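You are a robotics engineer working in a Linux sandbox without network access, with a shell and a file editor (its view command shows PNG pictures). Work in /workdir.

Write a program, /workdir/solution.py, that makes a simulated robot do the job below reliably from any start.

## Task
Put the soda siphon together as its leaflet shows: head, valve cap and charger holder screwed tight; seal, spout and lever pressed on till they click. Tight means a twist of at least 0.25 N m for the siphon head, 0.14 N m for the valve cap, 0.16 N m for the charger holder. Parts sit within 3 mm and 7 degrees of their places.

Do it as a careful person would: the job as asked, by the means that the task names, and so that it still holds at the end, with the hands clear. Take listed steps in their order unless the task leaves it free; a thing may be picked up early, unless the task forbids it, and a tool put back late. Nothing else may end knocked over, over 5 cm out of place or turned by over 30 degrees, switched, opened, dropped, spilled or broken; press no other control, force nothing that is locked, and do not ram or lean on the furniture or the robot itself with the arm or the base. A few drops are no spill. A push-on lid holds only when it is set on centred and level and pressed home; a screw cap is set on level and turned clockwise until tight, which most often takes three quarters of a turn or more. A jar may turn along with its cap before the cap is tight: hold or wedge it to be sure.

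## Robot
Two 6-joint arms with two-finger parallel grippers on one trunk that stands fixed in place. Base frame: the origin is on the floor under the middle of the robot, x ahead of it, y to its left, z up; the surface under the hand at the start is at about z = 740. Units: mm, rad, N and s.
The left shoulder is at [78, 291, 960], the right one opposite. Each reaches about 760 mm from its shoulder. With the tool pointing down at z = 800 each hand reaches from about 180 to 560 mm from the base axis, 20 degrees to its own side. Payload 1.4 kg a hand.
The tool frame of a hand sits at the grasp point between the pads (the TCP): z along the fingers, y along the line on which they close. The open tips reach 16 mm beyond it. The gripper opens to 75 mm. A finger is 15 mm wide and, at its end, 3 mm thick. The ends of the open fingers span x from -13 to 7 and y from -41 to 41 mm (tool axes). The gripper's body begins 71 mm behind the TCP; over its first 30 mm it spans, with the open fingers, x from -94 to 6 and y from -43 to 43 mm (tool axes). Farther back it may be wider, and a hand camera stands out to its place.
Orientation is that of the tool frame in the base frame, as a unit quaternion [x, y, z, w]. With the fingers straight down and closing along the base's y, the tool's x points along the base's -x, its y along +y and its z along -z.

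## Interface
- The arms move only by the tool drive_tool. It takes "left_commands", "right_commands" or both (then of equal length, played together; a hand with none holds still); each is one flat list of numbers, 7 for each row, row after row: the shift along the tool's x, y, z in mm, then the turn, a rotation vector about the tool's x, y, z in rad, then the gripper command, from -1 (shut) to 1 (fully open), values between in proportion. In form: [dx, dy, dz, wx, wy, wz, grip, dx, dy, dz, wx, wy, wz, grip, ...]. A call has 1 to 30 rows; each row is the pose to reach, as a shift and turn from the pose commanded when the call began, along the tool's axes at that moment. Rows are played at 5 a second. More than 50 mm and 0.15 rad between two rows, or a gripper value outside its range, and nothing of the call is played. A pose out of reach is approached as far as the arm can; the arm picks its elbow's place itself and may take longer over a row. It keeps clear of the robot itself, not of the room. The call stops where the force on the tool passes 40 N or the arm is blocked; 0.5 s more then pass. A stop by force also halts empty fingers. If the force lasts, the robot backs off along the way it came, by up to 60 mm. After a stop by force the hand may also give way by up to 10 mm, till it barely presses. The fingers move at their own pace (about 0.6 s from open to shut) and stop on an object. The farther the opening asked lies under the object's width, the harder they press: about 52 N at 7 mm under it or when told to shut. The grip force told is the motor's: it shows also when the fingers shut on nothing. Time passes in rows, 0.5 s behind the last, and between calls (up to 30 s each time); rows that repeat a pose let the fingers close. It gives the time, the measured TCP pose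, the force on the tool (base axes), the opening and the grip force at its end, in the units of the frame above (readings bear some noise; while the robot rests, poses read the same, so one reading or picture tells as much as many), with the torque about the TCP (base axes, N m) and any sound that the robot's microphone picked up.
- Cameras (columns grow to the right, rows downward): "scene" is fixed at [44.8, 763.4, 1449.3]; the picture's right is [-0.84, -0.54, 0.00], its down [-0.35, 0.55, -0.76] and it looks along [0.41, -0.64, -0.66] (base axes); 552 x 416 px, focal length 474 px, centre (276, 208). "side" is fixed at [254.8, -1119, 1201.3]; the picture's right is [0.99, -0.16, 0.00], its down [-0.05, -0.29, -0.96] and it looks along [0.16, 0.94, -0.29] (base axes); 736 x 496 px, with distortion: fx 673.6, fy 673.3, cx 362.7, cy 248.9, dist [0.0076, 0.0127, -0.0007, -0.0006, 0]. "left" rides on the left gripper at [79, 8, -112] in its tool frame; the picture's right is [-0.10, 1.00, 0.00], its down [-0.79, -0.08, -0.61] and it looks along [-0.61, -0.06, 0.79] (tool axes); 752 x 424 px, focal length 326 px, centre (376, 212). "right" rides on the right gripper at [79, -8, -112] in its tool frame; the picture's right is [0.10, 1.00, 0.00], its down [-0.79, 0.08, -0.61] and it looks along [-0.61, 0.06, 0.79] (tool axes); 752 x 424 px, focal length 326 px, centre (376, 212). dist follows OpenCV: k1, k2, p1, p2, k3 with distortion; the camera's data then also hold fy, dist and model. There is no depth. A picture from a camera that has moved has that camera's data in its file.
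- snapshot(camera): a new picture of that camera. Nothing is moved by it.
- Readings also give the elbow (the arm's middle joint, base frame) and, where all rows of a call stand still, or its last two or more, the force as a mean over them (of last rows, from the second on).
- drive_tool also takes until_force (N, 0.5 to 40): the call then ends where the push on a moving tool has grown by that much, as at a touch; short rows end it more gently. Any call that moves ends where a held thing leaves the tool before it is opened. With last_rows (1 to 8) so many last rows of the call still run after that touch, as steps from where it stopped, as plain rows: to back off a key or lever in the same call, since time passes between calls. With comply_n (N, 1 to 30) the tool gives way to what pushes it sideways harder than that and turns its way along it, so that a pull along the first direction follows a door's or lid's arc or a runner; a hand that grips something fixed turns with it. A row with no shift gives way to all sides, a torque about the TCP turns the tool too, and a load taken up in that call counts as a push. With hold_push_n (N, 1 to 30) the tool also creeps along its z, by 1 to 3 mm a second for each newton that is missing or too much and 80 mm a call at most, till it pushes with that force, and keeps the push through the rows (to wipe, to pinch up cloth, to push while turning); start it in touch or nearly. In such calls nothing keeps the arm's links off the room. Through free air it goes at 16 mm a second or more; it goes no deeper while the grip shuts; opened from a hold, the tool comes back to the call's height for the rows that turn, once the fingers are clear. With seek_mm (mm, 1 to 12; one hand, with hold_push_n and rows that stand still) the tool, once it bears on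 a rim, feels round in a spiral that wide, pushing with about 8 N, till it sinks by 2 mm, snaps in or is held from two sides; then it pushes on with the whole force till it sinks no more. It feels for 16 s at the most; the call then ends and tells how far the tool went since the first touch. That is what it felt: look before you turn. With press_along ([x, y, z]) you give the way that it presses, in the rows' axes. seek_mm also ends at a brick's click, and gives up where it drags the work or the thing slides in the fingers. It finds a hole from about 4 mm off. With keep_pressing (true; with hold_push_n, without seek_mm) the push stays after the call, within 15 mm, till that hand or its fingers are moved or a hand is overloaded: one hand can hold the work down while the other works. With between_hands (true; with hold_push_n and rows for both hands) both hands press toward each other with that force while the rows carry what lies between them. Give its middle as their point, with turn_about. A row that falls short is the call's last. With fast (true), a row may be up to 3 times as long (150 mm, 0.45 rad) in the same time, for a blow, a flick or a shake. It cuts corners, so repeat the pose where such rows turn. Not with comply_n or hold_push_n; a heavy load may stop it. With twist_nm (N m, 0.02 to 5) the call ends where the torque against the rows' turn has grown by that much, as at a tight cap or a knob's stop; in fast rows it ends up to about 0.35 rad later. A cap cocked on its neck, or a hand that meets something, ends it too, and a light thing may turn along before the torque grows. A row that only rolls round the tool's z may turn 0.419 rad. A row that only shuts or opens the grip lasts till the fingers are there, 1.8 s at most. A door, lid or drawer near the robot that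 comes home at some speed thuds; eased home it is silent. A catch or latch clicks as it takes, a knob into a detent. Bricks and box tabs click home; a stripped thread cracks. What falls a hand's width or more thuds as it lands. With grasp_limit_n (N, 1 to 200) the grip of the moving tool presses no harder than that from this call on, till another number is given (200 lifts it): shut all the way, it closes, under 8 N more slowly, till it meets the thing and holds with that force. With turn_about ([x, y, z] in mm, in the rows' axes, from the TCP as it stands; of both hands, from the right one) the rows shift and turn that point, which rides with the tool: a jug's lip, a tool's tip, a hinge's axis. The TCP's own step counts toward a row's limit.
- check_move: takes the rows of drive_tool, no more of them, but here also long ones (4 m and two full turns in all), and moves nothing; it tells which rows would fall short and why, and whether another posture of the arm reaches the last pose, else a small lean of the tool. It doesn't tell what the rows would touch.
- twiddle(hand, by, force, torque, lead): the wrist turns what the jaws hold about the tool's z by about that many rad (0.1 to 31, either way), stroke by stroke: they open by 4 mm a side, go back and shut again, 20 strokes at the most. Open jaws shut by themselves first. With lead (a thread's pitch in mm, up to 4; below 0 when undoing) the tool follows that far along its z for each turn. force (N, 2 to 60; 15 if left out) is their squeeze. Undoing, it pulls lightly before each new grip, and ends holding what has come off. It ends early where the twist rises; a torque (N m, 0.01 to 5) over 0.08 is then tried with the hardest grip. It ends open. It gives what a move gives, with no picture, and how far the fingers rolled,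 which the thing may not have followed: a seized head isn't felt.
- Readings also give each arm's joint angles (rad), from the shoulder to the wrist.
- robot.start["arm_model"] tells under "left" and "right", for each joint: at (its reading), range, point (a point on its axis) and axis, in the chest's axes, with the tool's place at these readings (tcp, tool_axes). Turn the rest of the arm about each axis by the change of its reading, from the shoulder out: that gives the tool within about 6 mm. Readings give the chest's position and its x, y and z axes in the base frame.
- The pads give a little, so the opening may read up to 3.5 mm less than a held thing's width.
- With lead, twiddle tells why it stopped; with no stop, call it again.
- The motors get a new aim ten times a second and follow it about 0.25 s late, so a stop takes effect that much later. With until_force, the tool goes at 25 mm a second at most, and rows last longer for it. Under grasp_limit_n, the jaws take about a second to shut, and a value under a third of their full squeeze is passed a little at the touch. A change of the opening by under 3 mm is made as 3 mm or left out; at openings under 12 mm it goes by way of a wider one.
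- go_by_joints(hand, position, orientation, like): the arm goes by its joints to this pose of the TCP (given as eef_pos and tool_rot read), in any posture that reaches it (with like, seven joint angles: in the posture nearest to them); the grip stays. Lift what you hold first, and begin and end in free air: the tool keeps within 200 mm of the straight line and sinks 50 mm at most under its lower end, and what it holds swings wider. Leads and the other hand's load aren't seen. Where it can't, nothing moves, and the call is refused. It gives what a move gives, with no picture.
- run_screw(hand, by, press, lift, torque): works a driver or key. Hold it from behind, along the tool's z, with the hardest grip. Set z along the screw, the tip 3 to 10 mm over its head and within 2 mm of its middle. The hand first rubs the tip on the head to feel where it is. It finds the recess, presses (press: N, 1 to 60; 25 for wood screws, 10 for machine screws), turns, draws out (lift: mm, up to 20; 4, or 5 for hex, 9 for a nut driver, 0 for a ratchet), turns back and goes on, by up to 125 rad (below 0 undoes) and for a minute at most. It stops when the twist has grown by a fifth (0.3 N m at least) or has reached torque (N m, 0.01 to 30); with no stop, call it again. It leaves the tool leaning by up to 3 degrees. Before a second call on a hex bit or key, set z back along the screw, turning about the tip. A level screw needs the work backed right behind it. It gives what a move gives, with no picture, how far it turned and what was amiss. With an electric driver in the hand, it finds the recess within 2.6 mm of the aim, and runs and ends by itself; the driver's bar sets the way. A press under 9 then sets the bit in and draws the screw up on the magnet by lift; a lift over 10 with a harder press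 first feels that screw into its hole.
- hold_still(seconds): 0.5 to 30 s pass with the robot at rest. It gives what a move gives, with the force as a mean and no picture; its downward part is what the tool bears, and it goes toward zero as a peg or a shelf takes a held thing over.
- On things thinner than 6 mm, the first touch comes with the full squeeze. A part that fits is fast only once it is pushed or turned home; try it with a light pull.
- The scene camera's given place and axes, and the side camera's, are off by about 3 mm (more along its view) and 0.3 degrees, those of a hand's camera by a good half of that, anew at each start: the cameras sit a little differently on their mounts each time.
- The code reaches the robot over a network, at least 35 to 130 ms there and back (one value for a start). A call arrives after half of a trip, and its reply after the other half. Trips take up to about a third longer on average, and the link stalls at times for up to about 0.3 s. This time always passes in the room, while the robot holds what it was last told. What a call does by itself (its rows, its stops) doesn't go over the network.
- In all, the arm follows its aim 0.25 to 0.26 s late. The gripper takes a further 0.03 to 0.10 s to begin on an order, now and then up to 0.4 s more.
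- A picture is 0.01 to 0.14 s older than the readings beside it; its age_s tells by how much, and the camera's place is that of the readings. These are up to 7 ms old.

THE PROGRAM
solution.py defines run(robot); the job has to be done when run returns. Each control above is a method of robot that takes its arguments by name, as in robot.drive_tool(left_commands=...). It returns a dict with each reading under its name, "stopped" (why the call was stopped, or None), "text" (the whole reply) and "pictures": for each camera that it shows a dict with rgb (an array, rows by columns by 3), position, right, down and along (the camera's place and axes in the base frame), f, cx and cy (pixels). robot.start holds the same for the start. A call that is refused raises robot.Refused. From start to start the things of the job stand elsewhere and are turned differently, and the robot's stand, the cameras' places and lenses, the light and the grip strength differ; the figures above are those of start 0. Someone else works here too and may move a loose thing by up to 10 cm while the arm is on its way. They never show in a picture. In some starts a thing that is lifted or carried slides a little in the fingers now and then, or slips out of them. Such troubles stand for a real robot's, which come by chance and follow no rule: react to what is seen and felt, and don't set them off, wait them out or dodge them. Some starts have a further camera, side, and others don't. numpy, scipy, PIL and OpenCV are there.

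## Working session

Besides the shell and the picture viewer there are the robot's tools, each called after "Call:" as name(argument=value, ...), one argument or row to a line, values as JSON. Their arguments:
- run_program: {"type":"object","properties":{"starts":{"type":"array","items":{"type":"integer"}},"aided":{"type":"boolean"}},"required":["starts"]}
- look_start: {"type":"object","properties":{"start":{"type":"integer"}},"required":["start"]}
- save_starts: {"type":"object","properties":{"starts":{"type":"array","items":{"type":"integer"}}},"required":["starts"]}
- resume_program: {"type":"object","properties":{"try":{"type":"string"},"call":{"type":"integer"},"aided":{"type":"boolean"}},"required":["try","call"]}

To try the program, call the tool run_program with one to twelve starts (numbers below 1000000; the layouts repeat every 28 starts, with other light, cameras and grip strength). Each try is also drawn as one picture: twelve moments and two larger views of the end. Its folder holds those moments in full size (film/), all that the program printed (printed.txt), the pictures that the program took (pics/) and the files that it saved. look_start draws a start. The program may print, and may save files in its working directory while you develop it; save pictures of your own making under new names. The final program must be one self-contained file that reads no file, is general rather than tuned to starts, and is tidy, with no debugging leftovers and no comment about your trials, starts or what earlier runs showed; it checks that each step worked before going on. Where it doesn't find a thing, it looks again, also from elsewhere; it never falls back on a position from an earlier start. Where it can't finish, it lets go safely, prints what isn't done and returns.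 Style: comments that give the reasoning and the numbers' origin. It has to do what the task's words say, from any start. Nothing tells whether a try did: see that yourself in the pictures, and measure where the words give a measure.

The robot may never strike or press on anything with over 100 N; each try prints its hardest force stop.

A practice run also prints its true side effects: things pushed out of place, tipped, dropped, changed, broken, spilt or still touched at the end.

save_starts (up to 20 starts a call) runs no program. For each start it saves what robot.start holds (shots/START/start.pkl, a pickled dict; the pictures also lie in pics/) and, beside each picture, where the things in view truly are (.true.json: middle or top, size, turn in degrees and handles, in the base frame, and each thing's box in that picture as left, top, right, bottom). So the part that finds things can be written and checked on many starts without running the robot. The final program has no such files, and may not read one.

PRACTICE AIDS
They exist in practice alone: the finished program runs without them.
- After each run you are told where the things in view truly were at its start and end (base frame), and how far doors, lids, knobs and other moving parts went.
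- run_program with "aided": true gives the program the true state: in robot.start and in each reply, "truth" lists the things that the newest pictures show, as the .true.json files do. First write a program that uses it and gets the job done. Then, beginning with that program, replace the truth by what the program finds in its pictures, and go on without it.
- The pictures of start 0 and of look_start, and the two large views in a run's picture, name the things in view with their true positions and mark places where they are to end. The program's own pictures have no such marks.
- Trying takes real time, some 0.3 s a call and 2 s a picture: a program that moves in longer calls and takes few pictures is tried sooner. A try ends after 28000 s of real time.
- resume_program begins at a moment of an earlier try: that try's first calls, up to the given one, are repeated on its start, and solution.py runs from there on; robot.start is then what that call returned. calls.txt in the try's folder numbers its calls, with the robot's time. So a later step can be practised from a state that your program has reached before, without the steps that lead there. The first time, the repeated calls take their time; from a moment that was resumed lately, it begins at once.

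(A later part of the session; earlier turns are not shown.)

```bash
cd /workdir; cat src/i_skills.py
```

```text
# ---------------------------------------------------------------------------
# Looking, picking up and setting down
# ---------------------------------------------------------------------------

# These six views of each hand cover the table in reach, and their turns show the wrist's errors.
SURVEY = [(290, 190, 1010, 0, -2), (380, 220, 1030, 0, 14), (470, 220, 1050, 0, 30), (400, 90, 1000, 80, 0),
          (430, 330, 1000, -80, 0), (330, 300, 995, 90, -12)]
SQUEEZE = {"riser": 20, "gasket": 10, "seal": 4, "spring": 10}  # N; thin plastic, rubber and the spring would give


class Hands(Planner):
    def __init__(self, robot):
        super().__init__(robot)
        self.held = dict.fromkeys(SIDE)  # the Hold that each hand grips
        self.set_on = set()  # parts that were last let go on their seats
        self.presumed = set()  # those of them that weren't seen there, but nowhere else either

    def load(self, hand):
        return next((name for name in self.things() if self.parent[name] == hand), None)

    def look(self, hands, *wanted):
        """Takes pictures and learns from all in them. Tells which things were seen in place and which missed."""
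        pictures, seen = [self.snap(hand) for hand in hands], {}
        on_head = [name for name in wanted if self.parent[name] == "head"]
        for name in set(on_head) - SPINS:
            if min(self.grip.values()) > 0:  # shut fingers hold it still, and would pass for its edges
                self.find_swing(name, pictures)
        # A fit of the spring in its tower would take the tower's edges for its own.
        sunk = {"spring"} & {name for name in on_head if self.height(name) < 9}
        for picture in pictures:
            for name, there in self.see(picture, set(wanted) - sunk).items():
                seen[name] = there or seen.get(name, False)
        if sunk or ("spring" in on_head and not seen.get("spring")):
            seen["spring"] = self.find_spring(pictures)
        return seen

    def miss(self, name):
        self.strayed.add(name)
        return Trouble(f"the {name} isn't where it was")

    def park(self, hand):
        goal = aimed(hand, *PARKED)
        if np.linalg.norm(gap(self.pose(hand), goal)[:3]) > 30:
            self.travel(hand, goal)

    def survey(self):
        """Pictures of the whole table. Every survey after the first takes them from a little elsewhere."""
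        pictures, aside = [], np.array([40, 60, 15, 25, 5]) * bool(self.support)
        for hand in SIDE:
            self.park(hand)
        for hand in [hand for hand in SIDE if not self.held[hand]]:
            for view in SURVEY:
                goal = aimed(hand, *(view + aside * self.chance.uniform(-1, 1, 5)))
                q = self.posture(hand, goal)
                if leeway(q) > 0 and Room(self, hand).clearance(goal, q, OPEN, True) > 20:
                    self.travel(hand, goal, OPEN)
                    pictures.append(self.snap(hand))
                    self.see_fingers(pictures[-1])
                    self.see(pictures[-1], [])
            self.park(hand)
        return pictures

    def close_views(self, hand, spot, radius):
        """Goes on to each of two views of a spot that lie at a wide angle."""
        across = []
        self.park(OTHER[hand])
        for _ in range(2):
            if self.view(hand, spot, radius, across):
                yield
                across = [spot - self.pose(hand + " eye")[:3, 3]]

    def free_hand(self, spot):
        hand = "left" if spot[1] > 0 else "right"
        return OTHER[hand] if self.held[hand] else hand

    def inspect(self, name):
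        """Seeks a thing in close pictures of where it was thought to be."""
        self.strayed.add(name)
        spot, pictures = apply(self.pose(name), SHAPES[name].middle), []
        hand, stack = self.free_hand(spot), name in self.parent.values()
        for _ in self.close_views(hand, spot + 40 * stack * UP, SHAPES[name].radius):
            pictures.append(self.snap(hand))
            self.see(pictures[-1], [])
        if pictures and stack:
            self.find_siphon(pictures)
        elif pictures:
            self.find(pictures, [name], spot)

    def seek(self, name):
        """Looks for a thing where it last was, then all over the table. What shows but faintly gets a close look."""
        if name in self.parent:
            self.inspect(name)
        if name in self.strayed and name not in self.parent.values():
            self.find(self.survey(), [name])
            if name not in self.strayed and self.support[name] < 0.6:
                self.inspect(name)
        if name in self.strayed:
            if name not in self.set_on:
                raise Trouble(f"the {name} is nowhere to be seen")
            self.expect(name, 1)
            self.strayed.remove(name)
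            self.presumed.add(name)

    def expect(self, name, doubt):
        """Takes a part to be on its seat, for want of better knowledge."""
        seat = SEATS[name]
        spread = sigmas((1, 1, 1 + seat.loose / 2), 2) * doubt
        self.add(name, seat.parent, seat.T @ shift(z=seat.loose / 2), np.diag(spread ** 2))
        self.set_on.add(name)

    def lose(self, name):
        """Notes that a part has left the fingers: into its seat if it was over that, else somewhere on the table."""
        self.held[self.parent[name]] = None
        if self.over_seat(name):
            self.expect(name, 2.5)
        else:
            T = resting(name, RESTS[name][0], *self.pose(name)[:2, 3], 0)
            self.add(name, None, T, resting_spread(name, T, 5, 5))
            self.strayed.add(name)

    def begin(self):
        """Finds all things on the table."""
        for hand in SIDE:
            x, y, z = self.read[hand][:3, 3]
            if z < 985 and self.floor > TABLE:
                self.slide(hand, pose((min(x, 400), y, 990), self.read[hand]))
        if self.floor > TABLE:
            pictures = self.survey()
            # The boldest things set the cameras right. The leaflet comes next, as its print may pass for a small part.
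            self.find(pictures, list(CUES)[:7])
            if "bottle" in self.strayed:
                raise Trouble("the bottle is nowhere to be seen")
            self.find_leaflet(pictures)
            self.find_table(pictures)
            self.find(pictures)
            self.floor = TABLE
        for name in SEATS:
            if name in self.strayed or self.support[name] < 0.5:
                self.seek(name)
                self.support[name] = 1

    def close_in(self, name, hand, T, opening, stops):
        """Brings a hand to the pose T on a thing, looking anew when it is so many mm from there."""
        anchors = {name} | ({"head"} if self.parent[name] == "head" else set())
        for back in stops:
            self.slide(hand, self.pose(name) @ T @ shift(z=-back))
            self.unsettle(name, 1 + back / 12)
            seen = self.look([hand], *anchors)
            if {seen[anchor] for anchor in anchors if anchor in seen} == {False}:
                raise self.miss(self.root(name))
            if self.grip[hand] != opening:
                self.fingers(hand, opening)
        goal = self.pose(name) @ T
        self.slide(hand, goal, 8)
        self.settle(hand, goal, within=0.7)

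    def squeeze(self, name, hand, width, force):
        self.fingers(hand, 0, grasp_limit_n=force)
        if not self.grips(hand, width):
            raise self.miss(self.root(name))

    def grips(self, hand, width):
        """Whether the fingers have stopped on something so wide. The pads give by up to 3.5 mm."""
        return max(width - 5, 0.6) < self.opening[hand] < width + 3

    def pick(self, name, grasp):
        hand, lift, base = grasp.hand, 25, self.parent[name]
        if base:
            lift = max(SEATS[name].entry + HOVER - self.height(name), 5)
        self.park(OTHER[hand])
        self.presumed.discard(name)
        near = self.pose(name) @ grasp.T @ shift(z=-BACK)
        roomy = Room(self, hand).clearance(near, self.posture(hand, near), OPEN) > 8
        self.travel(hand, near, OPEN if roomy else grasp.opening)
        self.close_in(name, hand, grasp.T, grasp.opening, (BACK, 18))
        self.squeeze(name, hand, grasp.hold.width, SQUEEZE.get(name, 200))
        # The pads centre the part between them and set its sides along them.
        pads = pose(apply(self.pose(name), grasp.hold.frame[:3, 3]), self.pose(hand))
        T, off = inv(pads) @ self.pose(name), apply(inv(self.pose(hand)), pads[:3, 3])[1]
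        axis, spread = (T @ grasp.hold.frame)[:3, 2], sigmas((0.5, 0.2, 0.5), (0.5, 1.5, 0.5))
        if abs(axis[1]) > 0.14:
            T, spread = pose(R=swing(axis, axis * (1, 0, 1))) @ T, 4 * spread
        self.hang(name, hand, pads @ shift(y=-off) @ T, pads, (1, 0, 1, 1, 1, 1), spread)
        self.held[hand] = grasp.hold
        self.set_on.discard(name)
        if base and angle((T := self.pose(name))[:3, 2], UP) < 20:  # it would jam if it were drawn out leaning
            self.slide(hand, pose(T[:3, 3], swing(T[:3, 2], UP) @ T[:3, :3]) @ inv(self.local[name]), 4)
        goal = shift(z=lift) @ self.pose(hand)
        self.slide(hand, goal, 8)
        self.settle(hand, goal, within=6)  # a load makes the wrist sag
        self.look([hand], name)

    def aim(self, kind, name, T):
        """The pose, spun as suits the arm, in which to leave a held part at a station; None if there is none."""
        hand, grasp = self.parent[name], inv(self.local[name])
        family = Family(self.held[hand], 0, spins(10 if name in SPINS else 360) @ grasp)
        station = kind(self, {hand: Room(self, hand, OTHER[hand])}, name, T, [family], 0.2)
        station.costs[hand] += np.abs(self.posture(hand, T @ family.poses) - self.q[hand]).max(axis=1) / 5
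        _, best = station.best(hand, 0)
        return None if best is None else T @ best @ inv(grasp)

    def let_go(self, name, parent, T, spread, play):
        hand = self.parent[name]
        self.fingers(hand, self.held[hand].width + 2 * play)
        self.add(name, parent, inv(self.pose(parent)) @ T, spread)
        self.held[hand] = None

    def set_down(self, name, T=None):
        """Puts a held thing on the table: at a pose if that can be done, else wherever it can."""
        # Where the fingers reach below it, it has to be let go a little above the table.
        anywhere = (shift(z=lift) @ resting(name, tilt, *spot, degrees) for lift in (0, 3, 8, 18)
                    for spot in itertools.islice(self.free_spots(name), 5)
                    for tilt in RESTS[name] for degrees in range(0, 360, 360 if name in SPINS and tilt % 180 == 0 else 30))
        aims = (self.aim(OnTable, name, T) for T in itertools.chain([] if T is None else [T], anywhere))
        hand, T = self.parent[name], next((T for T in aims if T is not None), None)
        if T is None:
            raise Trouble(f"the {name} can't be set down")
        self.park(OTHER[hand])
        above = shift(z=25) @ T @ inv(self.local[name])
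        ways = (self.low_way(hand, above, shun) for shun in (1, 0.25, 0) if name == "bottle")
        if poses := next(filter(None, ways), None):
            self.thread(hand, poses, 22)
        else:
            self.travel(hand, above)
        self.unsettle(name)
        self.look([hand], name)
        self.slide(hand, shift(z=4) @ T @ inv(self.local[name]), 8)
        self.step(hand, (lowest(name, T) - 1 - lowest(name, self.pose(name))) * UP, 1.5)
        off = gap(T, self.pose(name))[:3]
        if np.linalg.norm(off) > 15 or lowest(name, self.pose(name)) > lowest(name, T) + 7:
            self.vacant &= np.linalg.norm(PLACES - T[:2, 3], axis=2) > 30
            self.step(hand, 30 * UP)
            raise Trouble(f"the {name} doesn't come down on the table")
        T = shift(*off[:2], TABLE - lowest(name, T)) @ T
        self.let_go(name, None, T, resting_spread(name, T, 4, 4), PLAY)
        self.withdraw(hand, BACK)
        self.loosen(hand, sigmas(2, 0.3))
        if not self.look([hand], name).get(name):
            self.seek(name)

    def hemming(self, spot):
        """The cost of the parts that would be hard to take, each in its turn, if the siphon were built at a spot."""
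        cost = 0
        with contextlib.ExitStack() as stack:
            stack.enter_context(self.supposing("bottle", shift(*spot, TABLE)))
            for name in SEATS:
                cost += np.clip(OnTable(self, self.rooms(), name, self.pose(name), families(name)).least() - 6, 0, 15)
                stack.enter_context(self.supposing(name, self.seat(name)))
        return cost

    def move_bottle(self):
        """Stands the bottle where both arms can work on it, and it is in the way of as little as may be."""
        if self.parent["bottle"]:
            return self.set_down("bottle")
        rooms, kinds, spots = self.rooms(), families("bottle"), list(itertools.islice(self.free_spots("bottle"), 6))
        here, *stations = [OnTable(self, rooms, "bottle", T, kinds)
                           for T in [self.pose("bottle")] + [shift(*spot, TABLE) for spot in spots]]
        stays = [math.dist(spot, here.T[:2, 3]) < 25 for spot in spots]
        _, index = cheapest(2 * np.arange(len(spots)), lambda k: (
            self.hemming(spots[k]) if stays[k] or transfer(here, stations[k]) else np.inf), 6)
        if index is not None and not stays[index]:
            self.pick("bottle", transfer(here, stations[index]))
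            self.set_down("bottle", stations[index].T)

    def draw_in(self, name):
        """Draws a low part 50 mm towards the nearer shoulder, with the shut fingertips on its middle or in its hole.

        With the camera rolled to the side, they reach some 40 mm farther than any grasp.
        """
        over = apply(self.pose(name), SHAPES[name].middle) + 50 * UP
        hand, sunk = self.free_hand(over), SHAPES[name].cast(self.pose(name), over, -UP[None])[0][0]
        way, tip = 50 * unit((shoulder(hand) - over) * (1, 1, 0)), (*over[:2], max(over[2] - sunk, TABLE + 5))
        poses = np.array([pose(tip) @ turn("z", heading(-way) + yaw) @ turn("y", -lean) @ DOWN @ turn("z", roll) @ shift(z=-16)
                          for yaw in (-20, 0, 20) for lean in range(30, 61, 5) for roll in (-90, -70, 70, 90)])
        ways = np.array([poses @ shift(z=-BACK), poses, pose(way) @ poses])
        room, postures = Room(self, hand, name, OTHER[hand]), self.posture(hand, ways)
        _, index = cheapest(strain(postures).max(axis=0) + self.whim(len(poses)), lambda k: crowding(min(
            room.clearance(T, q, 1) for T, q in zip(ways[:, k], postures[:, k]))), 20)
        if index is None:
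            raise Trouble(f"the {name} is out of reach")
        self.park(OTHER[hand])
        self.travel(hand, ways[0, index], 1)
        self.close_in(name, hand, inv(self.pose(name)) @ poses[index], 1, (BACK, 18))
        self.slide(hand, pose(way) @ self.pose(hand), 5)
        self.slide(hand, shift(z=25) @ self.pose(hand))
        self.local[name] = pose(way) @ self.local[name]
        self.seek(name)

    def fetch(self, name):
        """Takes a part in hand so that it can be fitted, by way of the table if need be."""
        for good in (6, 12, 99):
            tall = highest(name, self.pose(name)) > TABLE + 40
            ways = [(1, 0), (0.45, 0)] + ([(0.45, 25), (0.45, -25)] if tall else [])
            plans = (self.plan(name, *way, good) for way in ways)
            grasp, stop = next((plan for plan in plans if plan[0]), (None, None))
            if grasp:
                self.pick(name, grasp)
                if stop is None:
                    return
                self.set_down(name, stop.T)
            elif self.setbacks and not tall:
                self.draw_in(name)
            else:
                self.strayed.add(name)  # it may not lie quite as it seemed to
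                raise Trouble(f"there is no way to take the {name}")
        raise Trouble(f"the {name} doesn't come to lie as it should")


# ---------------------------------------------------------------------------
# Fitting the parts
# ---------------------------------------------------------------------------

class Fitter(Hands):
    def __init__(self, robot):
        super().__init__(robot)
        self.seated, self.done = set(), []  # parts that are on their seats, and those that need nothing more

    def tool_for(self, name, height, aside=(0, 0, 0), spun=None):
        """The tool's pose that has the held part above its seat."""
        seat = self.seat(name)
        if name in SPINS:
            seat = seat @ turn("z", heading((inv(seat) @ (self.pose(name) if spun is None else spun))[:3, 0]))
        return pose(aside) @ seat @ shift(z=height) @ inv(self.local[name])

    def watch(self, hand, spot, drop, anew=False):
        """Brings the other hand's camera to see a spot from the side, leaving this hand room to go down."""
        other = OTHER[hand]
        lines = [spot - self.pose(each + " eye")[:3, 3] for each in [hand] + [other, other] * anew]
        self.view(other, spot, 12, lines, drop)

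    def carry(self, name):
        """Takes a held part to just above its entry, with the other hand watching."""
        hand, entry, T = self.parent[name], SEATS[name].entry, self.aim(OnSeat, name, self.seat(name))
        if T is None:
            self.set_down(name)
            raise Trouble(f"the {name} can't be fitted as it was held")
        self.park(OTHER[hand])
        self.travel(hand, self.tool_for(name, entry + HOVER + 3, spun=T))
        self.watch(hand, apply(T, (0, 0, entry + 3)), self.height(name))

    def sight(self, name, doubt):
        """Looks with both cameras at a held part and its seat, which may both have moved; tells whether the part shows."""
        hand, base = self.parent[name], SEATS[name].parent
        pictures = [self.snap(hand), self.snap(OTHER[hand])]
        for share in (doubt, 3, 6):
            self.unsettle(name, share)
            self.unsettle(base, share / 2)
            seen = [self.see(picture, (name, base)) for picture in pictures]
            part, seat = ({each.get(thing) for each in seen} - {None} for thing in (name, base))
            if False not in part and seat != {False}:
                break
        if seat == {False}:
            raise self.miss("bottle")
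        if part == {False} or angle(self.pose(name)[:3, 2], UP) > 12:
            raise Trouble(f"the {name} has turned in the fingers")
        return True in part

    def lower(self, name, goal, aside):
        """Lowers a held part towards a height above its seat; tells whether it got there.

        The arm is a spring of 1 to 3 N/mm, so a part that is caught shows as a lag behind the command, as a force,
        or by being pushed aside. Short steps keep all that small: 2 N sideways would tip the bottle.
        """
        hand, entry, lag, forces = self.parent[name], SEATS[name].entry, -1.0, []  # friction takes up the first mm
        while (now := self.height(name)) > goal + 0.6:
            way = self.astray(name) + aside[:2]
            if np.linalg.norm(way) > 2.5 and len(forces) > 1 and now < entry + 1:
                return False
            down = 1.5 if now > entry - 4 or now < goal + 3 or lag > 1 else 8 if goal + 16 < now < entry - 16 else 2.5
            if entry + 1 < now < entry + 3.5 and np.linalg.norm(way) > 0.7 and len(forces) < 5:
                down = 0.5  # it waits above the rim till it is centred
            reply = self.step(hand, (*np.clip(0.7 * way, -1.2, 1.2) * (lag < 1), -down), max(down / 3, 1.6))
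            lag = max(0.8 * lag + down - (now - self.height(name)), 0)
            forces.append(reply[hand + "_ft_force"][2])
            if lag > 2.3 or (len(forces) > 2 and forces[-1] > np.median(forces[:-1]) + 4):
                return False
        return True

    def insert(self, name):
        """Pecks at a seat till the part goes in as far as the fingers allow.

        The closest fits have 0.4 mm of play, and both the pictures and each move are off by about as much. So a
        part that is caught is lifted and tried again close by, in a widening pattern and with other views of it.
        """
        hand, seat = self.parent[name], SEATS[name]
        level, shows = seat.entry, self.sight(name, 1.5)
        self.slide(hand, self.tool_for(name, level + HOVER), 6)
        for peck in range(16):
            if peck % 4 == 3 or not shows:
                self.slide(hand, self.tool_for(name, seat.entry + HOVER), 6)
                self.watch(hand, apply(self.seat(name), (0, 0, seat.entry + 3)), self.height(name), True)
                level = seat.entry
            aside = 0.17 * math.sqrt(peck) * turn("z", 137.5 * peck)[:3, 0]
            self.slide(hand, self.tool_for(name, level + 4.5, aside), 4)
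            shows = self.sight(name, 0.6 if peck else 0.3)
            if not shows and level == seat.entry:
                continue
            self.slide(hand, self.tool_for(name, level + 4, aside), 4)
            goal = release_height(name, inv(self.local[name]), self.held[hand].width)
            # A part that is deep in a bore may as well drop the last bit.
            enough = min(goal + max(seat.rim / 14, 2), (seat.rim if seat.rim > 0 else seat.entry) - 1)
            if self.lower(name, goal, aside) or self.height(name) < enough:
                # A light part may have been pushed up between the pads instead.
                self.sight(name, 1)
                if self.height(name) < enough and np.linalg.norm(self.astray(name)) < 2.7:
                    return
            self.step(hand, 4 * UP, 2)
            level, shows = min(self.height(name) + 8, seat.entry), True
        raise Trouble(f"the {name} doesn't go in")

    def proud(self, name):
        """How far above its seat a part stands that has been set on but not yet fastened."""
        return 0 if name in CLICKS and self.clicked else SEATS[name].loose

    def release(self, name):
        """Lets a part go in its seat, and checks that it stays there."""
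        hand = self.parent[name]
        T = self.tool_for(name, self.proud(name)) @ self.local[name]
        # A spout or lever droops by 6 degrees on its pin, and may swing on it.
        spread = sigmas((0.7, 0.7, 2), (1.5, 1.5, 3) if name in SPINS else (2, 5, 0))
        wide = min(self.held[hand].width + 2 * PLAY, OPEN)
        roomy = Room(self, hand).clearance(self.pose(hand), self.q[hand], wide) > 4
        self.let_go(name, SEATS[name].parent, T, np.diag(spread ** 2), PLAY if roomy else 3)
        self.set_on.add(name)
        self.withdraw(hand, 35)
        self.check(name, [hand, OTHER[hand]])

    def sits(self, name, hands):
        """Whether a part is seen to be set on as it should, or is hidden in its seat."""
        def looks():
            if hands:
                yield hands
                self.loosen(name, sigmas((1.5, 1.5, 5), 5))
                yield hands
            spot = apply(self.seat(name), (0, 0, SEATS[name].entry))
            hand = self.free_hand(spot)
            for _ in self.close_views(hand, spot, 15):
                yield [hand]

        shown = False
        for cameras in looks():
            seen = self.look(cameras, name, SEATS[name].parent).get(name)
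            shown, off = seen or (shown and seen is None), inv(self.seat(name)) @ self.pose(name)
            # A part on its way home is no worse off than one that has just been set on.
            if ((seen is not False or name in self.presumed) and np.abs(off[:2, 3]).max() < 2.7
                    and -2.7 < off[2, 3] < self.proud(name) + 2.7 and angle(off[:3, 2], UP) < SEATS[name].droop):
                self.seated.add(name)
                return True
        self.seated.discard(name)
        if not shown:
            self.strayed.add(name)
        return False

    def check(self, name, hands):
        if not self.sits(name, hands):
            raise Trouble(f"the {name} doesn't sit as it should")
```

```bash
cd /workdir; cat src/k_job.py src/h_plans.py
```

```text
# ---------------------------------------------------------------------------
# The job
# ---------------------------------------------------------------------------

TRIES = 10  # for each step


class Job(Fastener):
    def effort(self, name):
        """The cost of what is still to do with a part, as the siphon now stands."""
        cost = self.stroke(name)[0] if name in THREADS else self.pressing(name)[0] if name in CLICKS else 0
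        if name in self.seated:
            return cost
        rooms, kinds = self.rooms(name), families(name)
        here, seat = OnTable(self, rooms, name, self.pose(name), kinds), OnSeat(self, rooms, name, self.seat(name), kinds)
        # A grasp that can't be had where the part lies can be had after setting it down elsewhere,
        # and what can't be fastened as it stands may yet be after another turn.
        return seat.least(np.minimum(here.rough, np.minimum.reduceat(here.bias(), here.starts[:-1]) + 4)) + min(cost, 12)

    def orient(self, name):
        """Turns the siphon so that a seat off its axis lies well for the hands."""
        if not SEATS[name].T[:2, 3].any():
            return
        turns = np.arange(0, 360, 30)

        def turned(index, reckon):
            with self.supposing("bottle", self.pose("bottle") @ turn("z", -turns[index])):
                return reckon(name)

        costs = (turns > 0) * 2 + turns / 180 + [turned(index, self.effort) for index in range(len(turns))]
        _, index = cheapest(costs, lambda index: 0 if name in self.seated or turned(index, self.plan)[0] else 50, 6)
        if index:
            self.turn_siphon(turns[index])

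    def mount(self, name):
        if self.parent[name] == SEATS[name].parent and name not in self.seated:
            if not self.sits(name, []) and name in self.strayed:
                raise Trouble(f"the {name} isn't on its seat")
        if self.parent[name] in SIDE and self.setbacks % 3 == 2:
            self.set_down(name)  # a new grasp may do better
        if name not in self.seated:
            if self.parent[name] not in SIDE:
                self.orient(name)
                self.fetch(name)
            self.carry(name)
            self.insert(name)
            self.release(name)
        if name in THREADS or (name in CLICKS and not self.clicked):
            if self.effort(name) > 8:
                self.orient(name)
            (self.screw if name in THREADS else self.press)(name)
        self.done.append(name)

    def back_off(self):
        """Ends any push, and takes the hands out of the work."""
        for hand in SIDE:
            if self.force[hand].any():
                self.bear(hand, np.zeros(3))
        # An empty hand that is in the clear goes first, as it may be in the other's way.
        clearances = {hand: Room(self, hand, OTHER[hand]).clearance_at(self.q[hand]) for hand in SIDE}
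        for hand in sorted(SIDE, key=lambda hand: (bool(self.load(hand)), -clearances[hand])):
            name = self.load(hand)
            if name:
                self.fingers(hand, 0)
                if not self.grips(hand, self.held[hand].width):
                    self.lose(name)
                    name = None
            if self.over_seat(name):
                self.slide(hand, shift(z=max(SEATS[name].entry + HOVER - self.height(name), 0)) @ self.pose(hand), 6)
            elif not name and clearances[hand] < 15:
                self.fingers(hand, self.opening[hand] + PLAY)
                self.withdraw(hand, BACK)
            elif not name:
                self.park(hand)

    def recover(self):
        """Finds again what has strayed. Setbacks that go on may come from the siphon having been moved."""
        if self.setbacks % 3 == 0 and "bottle" in self.parent.values():
            self.strayed.add("bottle")
        for name in self.things():
            if name in self.strayed:
                self.seek(name)

    def attempt(self, step, *args):
        """Does a step, starting over from where things stand after each setback."""
        for self.setbacks in range(TRIES):
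            try:
                if self.setbacks:
                    self.back_off()
                    if step != self.finish:
                        self.recover()
                return step(*args)
            except (Trouble, self.robot.Refused) as trouble:
                print(f"Setback: {trouble}.")
        raise Trouble("too many setbacks")

    def finish(self):
        """Leaves both hands empty and clear of everything."""
        self.back_off()
        for hand in SIDE:
            if name := self.load(hand):
                self.set_down(name)
        for hand in SIDE:
            self.park(hand)

    def work(self):
        self.attempt(self.begin)
        self.attempt(self.move_bottle)
        for name in SEATS:
            self.clicked = False
            self.attempt(self.mount, name)


def run(robot):
    job = Job(robot)
    try:
        job.work()
        print("The siphon is put together.", *[f"The {name} was put in, but not seen in place." for name in job.presumed])
    except Trouble:
        print("Not done:", ", ".join(name for name in SEATS if name not in job.done))
    try:
        job.attempt(job.finish)
    except Trouble:
        print("Not done: taking the hands clear.")


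# ---------------------------------------------------------------------------
# Where each part goes, and how to hold it on the way
# ---------------------------------------------------------------------------

@dataclass
class Seat:
    parent: str
    T: np.ndarray  # the fitted part's pose on its parent
    entry: float  # how far above that it first meets anything
    rim: float = -99.0  # the height on the fitted part that fingers have to stay above
    loose: float = 0.0  # how far above its place it stands till it is screwed or pressed home
    droop: float = 5.0  # and by how many degrees it may lean till then


SEATS = {
    "collar": Seat("bottle", shift(z=157.8), 27.2),
    "sleeve": Seat("bottle", shift(z=129), 56, 56),
    "riser": Seat("bottle", shift(z=15.8), 172.3, 172.3),
    "gasket": Seat("bottle", shift(z=191.2), 5, -2, 2, 9),
    "head": Seat("bottle", shift(z=171), 28, loose=9),
    "piston": Seat("head", shift(z=40), 22, 22),
    "spring": Seat("head", shift(z=47.5), 28, 14.5),
    "cap": Seat("head", shift(z=52), 12, loose=4.5),
    "spout": Seat("head", pose(SPOUT_PIN) @ shift(z=40) @ turn("z", 180), 11.5, 0, 3, 12),
    "seal": Seat("head", pose(INLET) @ shift(z=40), 9.5, 8.7, 3, 9),
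    "charger": Seat("head", pose(INLET) @ shift(z=40), 9.7),
    "holder": Seat("head", pose(INLET) @ shift(z=40), 64, loose=6),
    "lever": Seat("head", pose(LEVER_PIN) @ shift(z=40) @ turn("z", -90), 11.5, 0, 3, 12),
}


@dataclass
class Hold:
    """A place where a part can be gripped."""
    frame: np.ndarray  # on the part, midway between the pads; they close along its y
    width: float
    round: bool = True  # whether they may as well close along any other line square to its z
    cost: float = 0.0


HOLDS = {
    "bottle": [Hold(shift(z=175), 35.2)],
    "collar": [Hold(shift(z=6), 56), Hold(shift(z=9), 56, cost=0.5)],
    "sleeve": [Hold(shift(z=57.4), 34.8), Hold(shift(z=46), 24.6, cost=1)],
    "riser": [Hold(shift(z=173.8), 31.6), Hold(shift(z=148), 8, cost=1)],
    "gasket": [Hold(shift(z=5), 34), Hold(shift(z=7), 34, cost=0.5)],
    "head": [Hold(shift(z=52), 22.4)],
    "piston": [Hold(shift(z=31), 4.8), Hold(shift(z=17), 4.8, cost=1)],
    "spring": [Hold(shift(z=12.5), 11.4), Hold(shift(z=15), 11.4)],
    "cap": [Hold(shift(z=9), 32)],
    "spout": [Hold(shift(z=10), 15.4)],
    "seal": [Hold(shift(z=10), 19), Hold(shift(z=11.7), 19)],
    "charger": [Hold(shift(z=46), 17.6), Hold(shift(z=53), 17.6, cost=0.5)],
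    "holder": [Hold(shift(z=48), 29.6)],
    "lever": [Hold(shift(z=38), 15.8), Hold(shift(z=20), 15.8), Hold(shift(62, 0, 40.6) @ turn("x", 90), 6.4, False, 1)],
}

PLAY = 7.0  # between each open finger and the part
BACK = 45.0  # the straight approach to a grasp
HOVER = 10.0  # above a part's entry, where the way through free air ends
SPINS = ROUND | {"head"}  # these may be set down turned any way about their own axis


@dataclass
class Grasp:
    hand: str
    T: np.ndarray  # the tool's pose on the part
    hold: Hold
    cost: float = 0.0

    @property
    def opening(self):
        return min(self.hold.width + 2 * PLAY, OPEN)


@dataclass
class Family:
    """Grasps between which a held part changes by no more than a spin that doesn't matter."""
    hold: Hold
    cost: float
    poses: np.ndarray


@functools.cache
def families(name):
    """All grasps in which the fingers meet a part only where they should."""
    found, (heights, backs, thick) = [], np.array(FINGER_SECTIONS[::-1]).T
    for hold, lean, depth in itertools.product(HOLDS[name], range(-170, 181, 10), (9, 6, 3.5)):
        poses = (hold.frame @ spins(10 if hold.round else 180) @ turn("y", -lean) @ DOWN @ shift(-1, 0, depth - 16))
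        tried = poses[:1] if name in ROUND else poses
        x, y, z = np.moveaxis((SHAPES[name].skin - tried[:, None, :3, 3]) @ tried[:, :3, :3], -1, 0)
        between = (x < 7) & (z < 17) & (x > np.interp(z, heights, backs) - 1)
        out = np.abs(y) - hold.width / 2
        bad = (between & (out > 0.5) & (out < PLAY + np.interp(z, heights, thick) + 3)) | ((z < -60) & (x < 15) & (x > -105))
        poses = poses[np.broadcast_to(~bad.any(axis=1), len(poses))]
        found += [Family(hold, hold.cost + (9 - depth) / 5, group)
                  for group in ([poses] if name in SPINS else poses[:, None]) if len(group)]
    return found


def strain(q, margin=0.05):
    """The cost of postures so near a limit of the arm."""
    spare = leeway(q)
    return np.where(spare < margin, np.inf, 25 * np.maximum(0.35 - spare, 0) ** 2)


def crowding(clearance, margin=2.5):
    return np.inf if clearance < margin else (NEAR - clearance) ** 2 / 60


def cheapest(costs, further, tries):
    """The least sum of a cost and a further one that is slow to reckon, and its index; None if all are infinite.

    It gives up after so many tries once something will do, else after five times as many.
    """
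    best, chosen = np.inf, None
    for count, index in enumerate(np.argsort(costs)):
        if costs[index] >= best or count >= tries * (5 if chosen is None else 1):
            break
        cost = costs[index] + further(index)
        if cost < best:
            best, chosen = cost, index
    return best, chosen


def release_height(name, T, width):
    """How far above its seat a part has to be let go, so that the fingers stay off the rim."""
    points = apply(T, hand_points("left", round(width), False)[0])
    tips = points[np.linalg.norm(points[:, :2], axis=1) < 22, 2].min(initial=999)
    return max(SEATS[name].rim + 1 - tips, SEATS[name].loose)


class Station:
    """A pose in which a part is taken or left, with what that costs in each of some families of grasps.

    A subclass tells which poses the tool passes through there, and what else speaks against a grasp.
    A plan keeps full margins; once the part is in hand, a small share of them has to do.
    """

    def __init__(self, planner, rooms, name, T, kinds, share=1.0):
        self.planner, self.rooms, self.name, self.T, self.kinds, self.known = planner, rooms, name, T, kinds, {}
        self.share, self.around = share, planner.bodies(name, *SIDE)
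        self.starts = np.cumsum([0] + [len(family.poses) for family in kinds])
        self.poses = np.concatenate([family.poses for family in kinds])
        bias = self.bias() + np.repeat(planner.whim(len(kinds)), np.diff(self.starts))
        fine, self.costs = np.isfinite(bias), {hand: bias.copy() for hand in rooms}
        way = self.way(fine)
        for hand, costs in self.costs.items():
            costs[fine] += strain(planner.posture(hand, way), 0.07 * share - 0.02).max(axis=0, initial=0)
            for degrees in self.pivots:
                costs[fine] += 2 * (leeway(planner.posture(hand, way[0] @ turn("y", degrees))) < 0)
        self.rough = np.array([np.minimum.reduceat(costs, self.starts[:-1]) for costs in self.costs.values()])

    def least(self, extra=0.0):
        """The cost of the best grasp of all, given extra costs by hand and family."""
        hands, count = list(self.rooms), len(self.kinds)
        return cheapest((self.rough + extra + [family.cost for family in self.kinds]).ravel(), lambda index: (
            self.best(hands[index // count], index % count)[0] - self.rough.flat[index]), 8)[0]

    def hidden(self, hand, T):
        """Whether something else stands between the hand's camera and its fingertips, which would then work blindly."""
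        eye, tips = apply(T @ shift(z=-18), camera_mount(hand)[:3, 3]), apply(T, (0, 0, 8))
        return cast(self.around, eye, unit(tips - eye)[None])[0][0] < math.dist(eye, tips) - 15

    def best(self, hand, kind):
        """The cost and the tool's pose on the part for the best of a family, the things around allowed for."""
        def further(index):
            clearance = NEAR
            for T in self.way([self.starts[kind] + index])[:, 0]:
                opening = min(self.kinds[kind].hold.width + 2 * self.play, OPEN)
                clearance = min(clearance, self.rooms[hand].clearance(T, self.planner.posture(hand, T), opening))
                if clearance < 2.5 * self.share:
                    break
            cost = crowding(clearance, 2.5 * self.share)
            return cost if np.isinf(cost) else cost + 4 * self.hidden(hand, self.T @ self.poses[self.starts[kind] + index])

        if (hand, kind) not in self.known:
            cost, index = cheapest(self.costs[hand][self.starts[kind]:self.starts[kind + 1]], further, 4)
            self.known[hand, kind] = cost, None if index is None else self.kinds[kind].poses[index]
        return self.known[hand, kind]


class OnTable(Station):
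    play, pivots = PLAY, ()

    def bias(self):
        """Best are fingers that point down and close on a level line."""
        tools = self.T @ self.poses
        slant, down = np.abs(tools[:, 2, 1]), -tools[:, 2, 2]
        tips = tools[:, 2] @ (6, 0, 16, 1)
        fine = (down > 0.25 * self.share) & (slant < 0.7 - 0.1 * self.share) & (tips > TABLE + 0.7 * self.share)
        return np.where(fine, 3 * slant + 2 * (1 - down), np.inf)

    def way(self, which):
        tools = self.T @ self.poses[which]
        return np.array([tools, tools @ shift(z=-BACK / 2), tools @ shift(z=-BACK), shift(z=25) @ tools])


class OnSeat(Station):
    play, pivots = 3.0, (-7, 7)  # the hand has to make up for a part that pivots between the pads

    def bias(self):
        self.low = np.repeat([release_height(self.name, family.poses[0], family.hold.width) for family in self.kinds],
                             np.diff(self.starts))
        # The part has to be well inside its seat's mouth before it is let go.
        seat = SEATS[self.name]
        limit = max((seat.rim if seat.rim > 0 else seat.entry) - 1.5 - 3 * self.share, seat.loose)
        return np.where(self.low <= limit, self.low / 15, np.inf)

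    def way(self, which):
        tools, entry = self.T @ self.poses[which], SEATS[self.name].entry
        low = tools.copy()
        low[:, 2, 3] += self.low[which] + 3
        return np.array([low, low @ shift(z=-15), low @ shift(z=-35), shift(z=entry / 2 + HOVER) @ tools,
                         shift(z=entry + HOVER) @ tools])


def rough_transfer(start, end):
    """Hands by families: the cost of taking a part from one station to another, the things around left aside."""
    return start.rough + end.rough + [family.cost for family in start.kinds]


def transfer(start, end):
    """The best grasp that takes a part from one station to another, or None."""
    hands, count = list(start.rooms), len(start.kinds)

    def further(index):
        row, kind = divmod(index, count)
        there = end.best(hands[row], kind)[0] - end.rough[row, kind]
        return there if np.isinf(there) else there + start.best(hands[row], kind)[0] - start.rough[row, kind]

    cost, index = cheapest(rough_transfer(start, end).ravel(), further, 30)
    if index is not None:
        hand, kind = hands[index // count], index % count
        return Grasp(hand, start.best(hand, kind)[1], start.kinds[kind].hold, cost)


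class Planner(Arms):
    def __init__(self, robot):
        super().__init__(robot)
        self.setbacks = 0

    def whim(self, count):
        """Costs by chance, which grow with each setback in a step, so that what failed isn't just repeated."""
        return 0.5 * max(self.setbacks - 1, 0) * self.chance.random(count)

    def seat(self, name):
        return self.pose(SEATS[name].parent) @ SEATS[name].T

    def height(self, name):
        """How far a part is above its seat."""
        return (inv(self.seat(name)) @ self.pose(name))[2, 3]

    def astray(self, name):
        """The way sideways that would centre a part on its seat. One that goes into a bore counts at its mouth."""
        level = max(SEATS[name].rim - self.height(name), 0)
        return (apply(self.seat(name), (0, 0, level + self.height(name))) - apply(self.pose(name), (0, 0, level)))[:2]

    def over_seat(self, name):
        return name in SEATS and np.linalg.norm(self.astray(name)) < 15

    def rooms(self, *but):
        """What each arm has to keep clear of while the other is parked."""
        return {hand: Room(self, hand, OTHER[hand], *but) for hand in SIDE}

    def free_spots(self, name):
        """Places on bare table with room for a thing, well apart, the best first."""
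        free = cKDTree(np.vstack([apply(self.pose(other), SHAPES[other].skin)[:, :2]
                                  for other in self.things() if other != name])).query(PLACES)[0]
        radius = 45 if name == "bottle" else SHAPES[name].radius
        costs = np.maximum(65 + radius - free, 0) ** 2 / 900
        costs += np.linalg.norm((PLACES - (320 if name == "bottle" else 390, 0)) * (1, 0.8), axis=2) / 40
        if name == "bottle":
            # Up at the head, the fingers can point down only within 385 mm of a shoulder. The other hand has to watch.
            near, far = np.sort([np.linalg.norm(PLACES - shoulder(hand)[:2], axis=2) for hand in SIDE], axis=0)
            costs += np.maximum(near - 370, 0) / 15 + np.maximum(far - 600, 0) / 30
        costs[(np.minimum(free, depth_within(self.vacant)) < radius + 15) | (PLACES[..., 0] < 250)] = np.inf
        while np.isfinite(costs).any():
            spot = PLACES.reshape(-1, 2)[costs.argmin()]
            costs[np.linalg.norm(PLACES - spot, axis=2) < 90] = np.inf
            yield spot

    def plan(self, name, share=1.0, roll=0, good=6):
        """The grasp in which to lift a part, and the station to set it down at first if no good grasp also fits it.

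        With a roll, the hand comes at the part askew by so many degrees, and the closing pads tilt it to suit.
        """
        rooms, kinds = self.rooms(), families(name)
        askew = [Family(family.hold, family.cost, family.poses @ turn("z", roll)) for family in kinds]
        here = OnTable(self, rooms, name, self.pose(name), askew, share)
        seat = OnSeat(self, rooms, name, self.seat(name), kinds, share)
        direct = transfer(here, seat)
        if direct and direct.cost < good:
            return direct, None
        stops = [OnTable(self, rooms, name, resting(name, tilt, *spot, degrees), kinds)
                 for spot in itertools.islice(self.free_spots(name), 5) for tilt in SETTLED[name]
                 for degrees in ([0] if name in SPINS and tilt % 180 == 0 else range(0, 360, 30))]

        def further(index):
            with self.supposing(name, stops[index].T):
                stops[index].rooms = self.rooms()
            legs = transfer(here, stops[index]), transfer(stops[index], seat)
            return sum(leg.cost if leg else np.inf for leg in legs) - rough[index]

        rough = np.array([rough_transfer(here, stop).min() + rough_transfer(stop, seat).min() for stop in stops])
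        cost, index = cheapest(rough, further, 6)
        # Setting a part down on the way has to be worth it.
        if index is None or (direct and direct.cost < cost / 2 + 3):
            return direct, None
        return transfer(here, stops[index]), stops[index]

    def low_way(self, hand, goal, shun):
        """Tool poses that take the bottle to a goal low over the table, and round other things as far as it shuns them.

        It is tall and heavy: should it slip, it stays upright only if it lands flat and from a small height.
        """
        start, places, tops = self.pose(hand), PLACES.reshape(-1, 2), 30.0 * (depth_within(self.vacant) < 45).ravel()
        for name in set(self.things()) - {"bottle"}:
            near = cKDTree(apply(self.pose(name), SHAPES[name].skin)[:, :2]).query(places)[0] < 45 + 15
            tops[near] = np.maximum(tops[near], highest(name, self.pose(name)) - TABLE)
        grid, ends = cKDTree(places), np.array([(T @ self.local["bottle"])[:3, 3] for T in (start, goal)])
        (first, last), far = grid.query(ends[:, :2])[1], np.linalg.norm(places - shoulder(hand)[:2], axis=1)
        costs = 1 + shun * (4 * (tops > 0) + tops / 8) + np.abs(far - np.clip(far, *sorted(far[[first, last]]))) / 8
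        steps = grid.sparse_distance_matrix(grid, 1.5 * CELL).multiply(costs)
        path, before = [first], dijkstra(steps, indices=last, return_predecessors=True)[1]
        while path[-1] != last:
            path.append(before[path[-1]])
        # It rises before it comes to a thing, and the grid's corners are rounded.
        feet = np.c_[places[path], TABLE + 20 + maximum_filter1d(tops[path], 5)]
        feet = np.vstack([ends[0], uniform_filter1d(feet, 5, axis=0, mode="nearest"), ends[1]])
        poses = [pose(foot, blend(start, goal, k / (len(feet) - 1)) @ self.local["bottle"]) @ inv(self.local["bottle"])
                 for k, foot in enumerate(feet)]
        room, postures = Room(self, hand), self.posture(hand, np.array(poses))
        clear = all(room.clearance(T, q, self.opening[hand]) > 5 for T, q in zip(poses, postures))
        return poses if clear and leeway(postures).min() > 0 else None

    def view(self, hand, spot, radius, across, drop=0):
        """Takes a hand's camera to see a spot well, at a wide angle to other lines of sight; tells whether it could."""
        # A large thing is seen from farther off, and one on the table also from higher up, clear of its neighbours.
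        low = spot[2] < TABLE + 60
        others, wide, steepness = self.bodies(*SIDE), max(radius - 35, 0) / 3 + 6 * low, 55 if low else 30
        worker = gripper(OTHER[hand], shift(z=-min(drop, 12)) @ self.pose(OTHER[hand]), self.opening[OTHER[hand]])
        targets = spot + np.mgrid[-1:2, -1:2, -1:2].reshape(3, -1).T * (radius / 2, radius / 2, 5)
        # The spot is put in the upper half of the picture, which the fingers leave free.
        fars, holds = zip(*[(far, shift(z=-far) @ turn("z", roll) @ turn("x", -up) @ turn("y", aside)
                             @ inv(camera_mount(hand))) for far in np.array((150, 190, 240, 310)) + 9 * wide
                            for roll in range(0, 360, 30) for aside, up in ((0, 14), (-20, 12), (20, 12))])
        poses, costs = [], []
        for around, down in itertools.product(range(0, 360, 15), (12, 22, 35, 50, 65)):
            sight = turn("z", around) @ turn("y", 90 + down)
            eye = spot - 200 * sight[:3, 2]
            rays, lengths = unit(targets - eye), np.linalg.norm(targets - eye, axis=1)
            hidden = (cast(others, eye, rays)[0] < lengths - 2 * radius) | (cast(worker, eye, rays)[0] < lengths)
            cost = 5 * hidden.mean() + abs(down - steepness) / (30 if low else 50)
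            cost += sum(2.5 * (unit(line[:2]) @ unit(sight[:2, 2])) ** 2 for line in across)
            poses.extend(pose(spot) @ sight @ holds)
            costs.extend(cost + np.array(fars) / 80)
        room, postures = Room(self, hand, drop=drop), self.posture(hand, np.array(poses))

        def further(index):
            clearance = room.clearance(poses[index], postures[index], OPEN, True) - wide
            return np.inf if clearance < 18 else max(35 - clearance, 0) / 20

        costs = costs + strain(postures, 0.1) + self.whim(len(costs))
        for _ in range(4):
            if (index := cheapest(costs, further, 200)[1]) is None:
                break
            try:
                self.travel(hand, poses[index], OPEN, (20, 20))
                return True
            except NoWay:
                costs[np.abs(postures - postures[index]).max(axis=1) < 0.6] = np.inf
        return False
```

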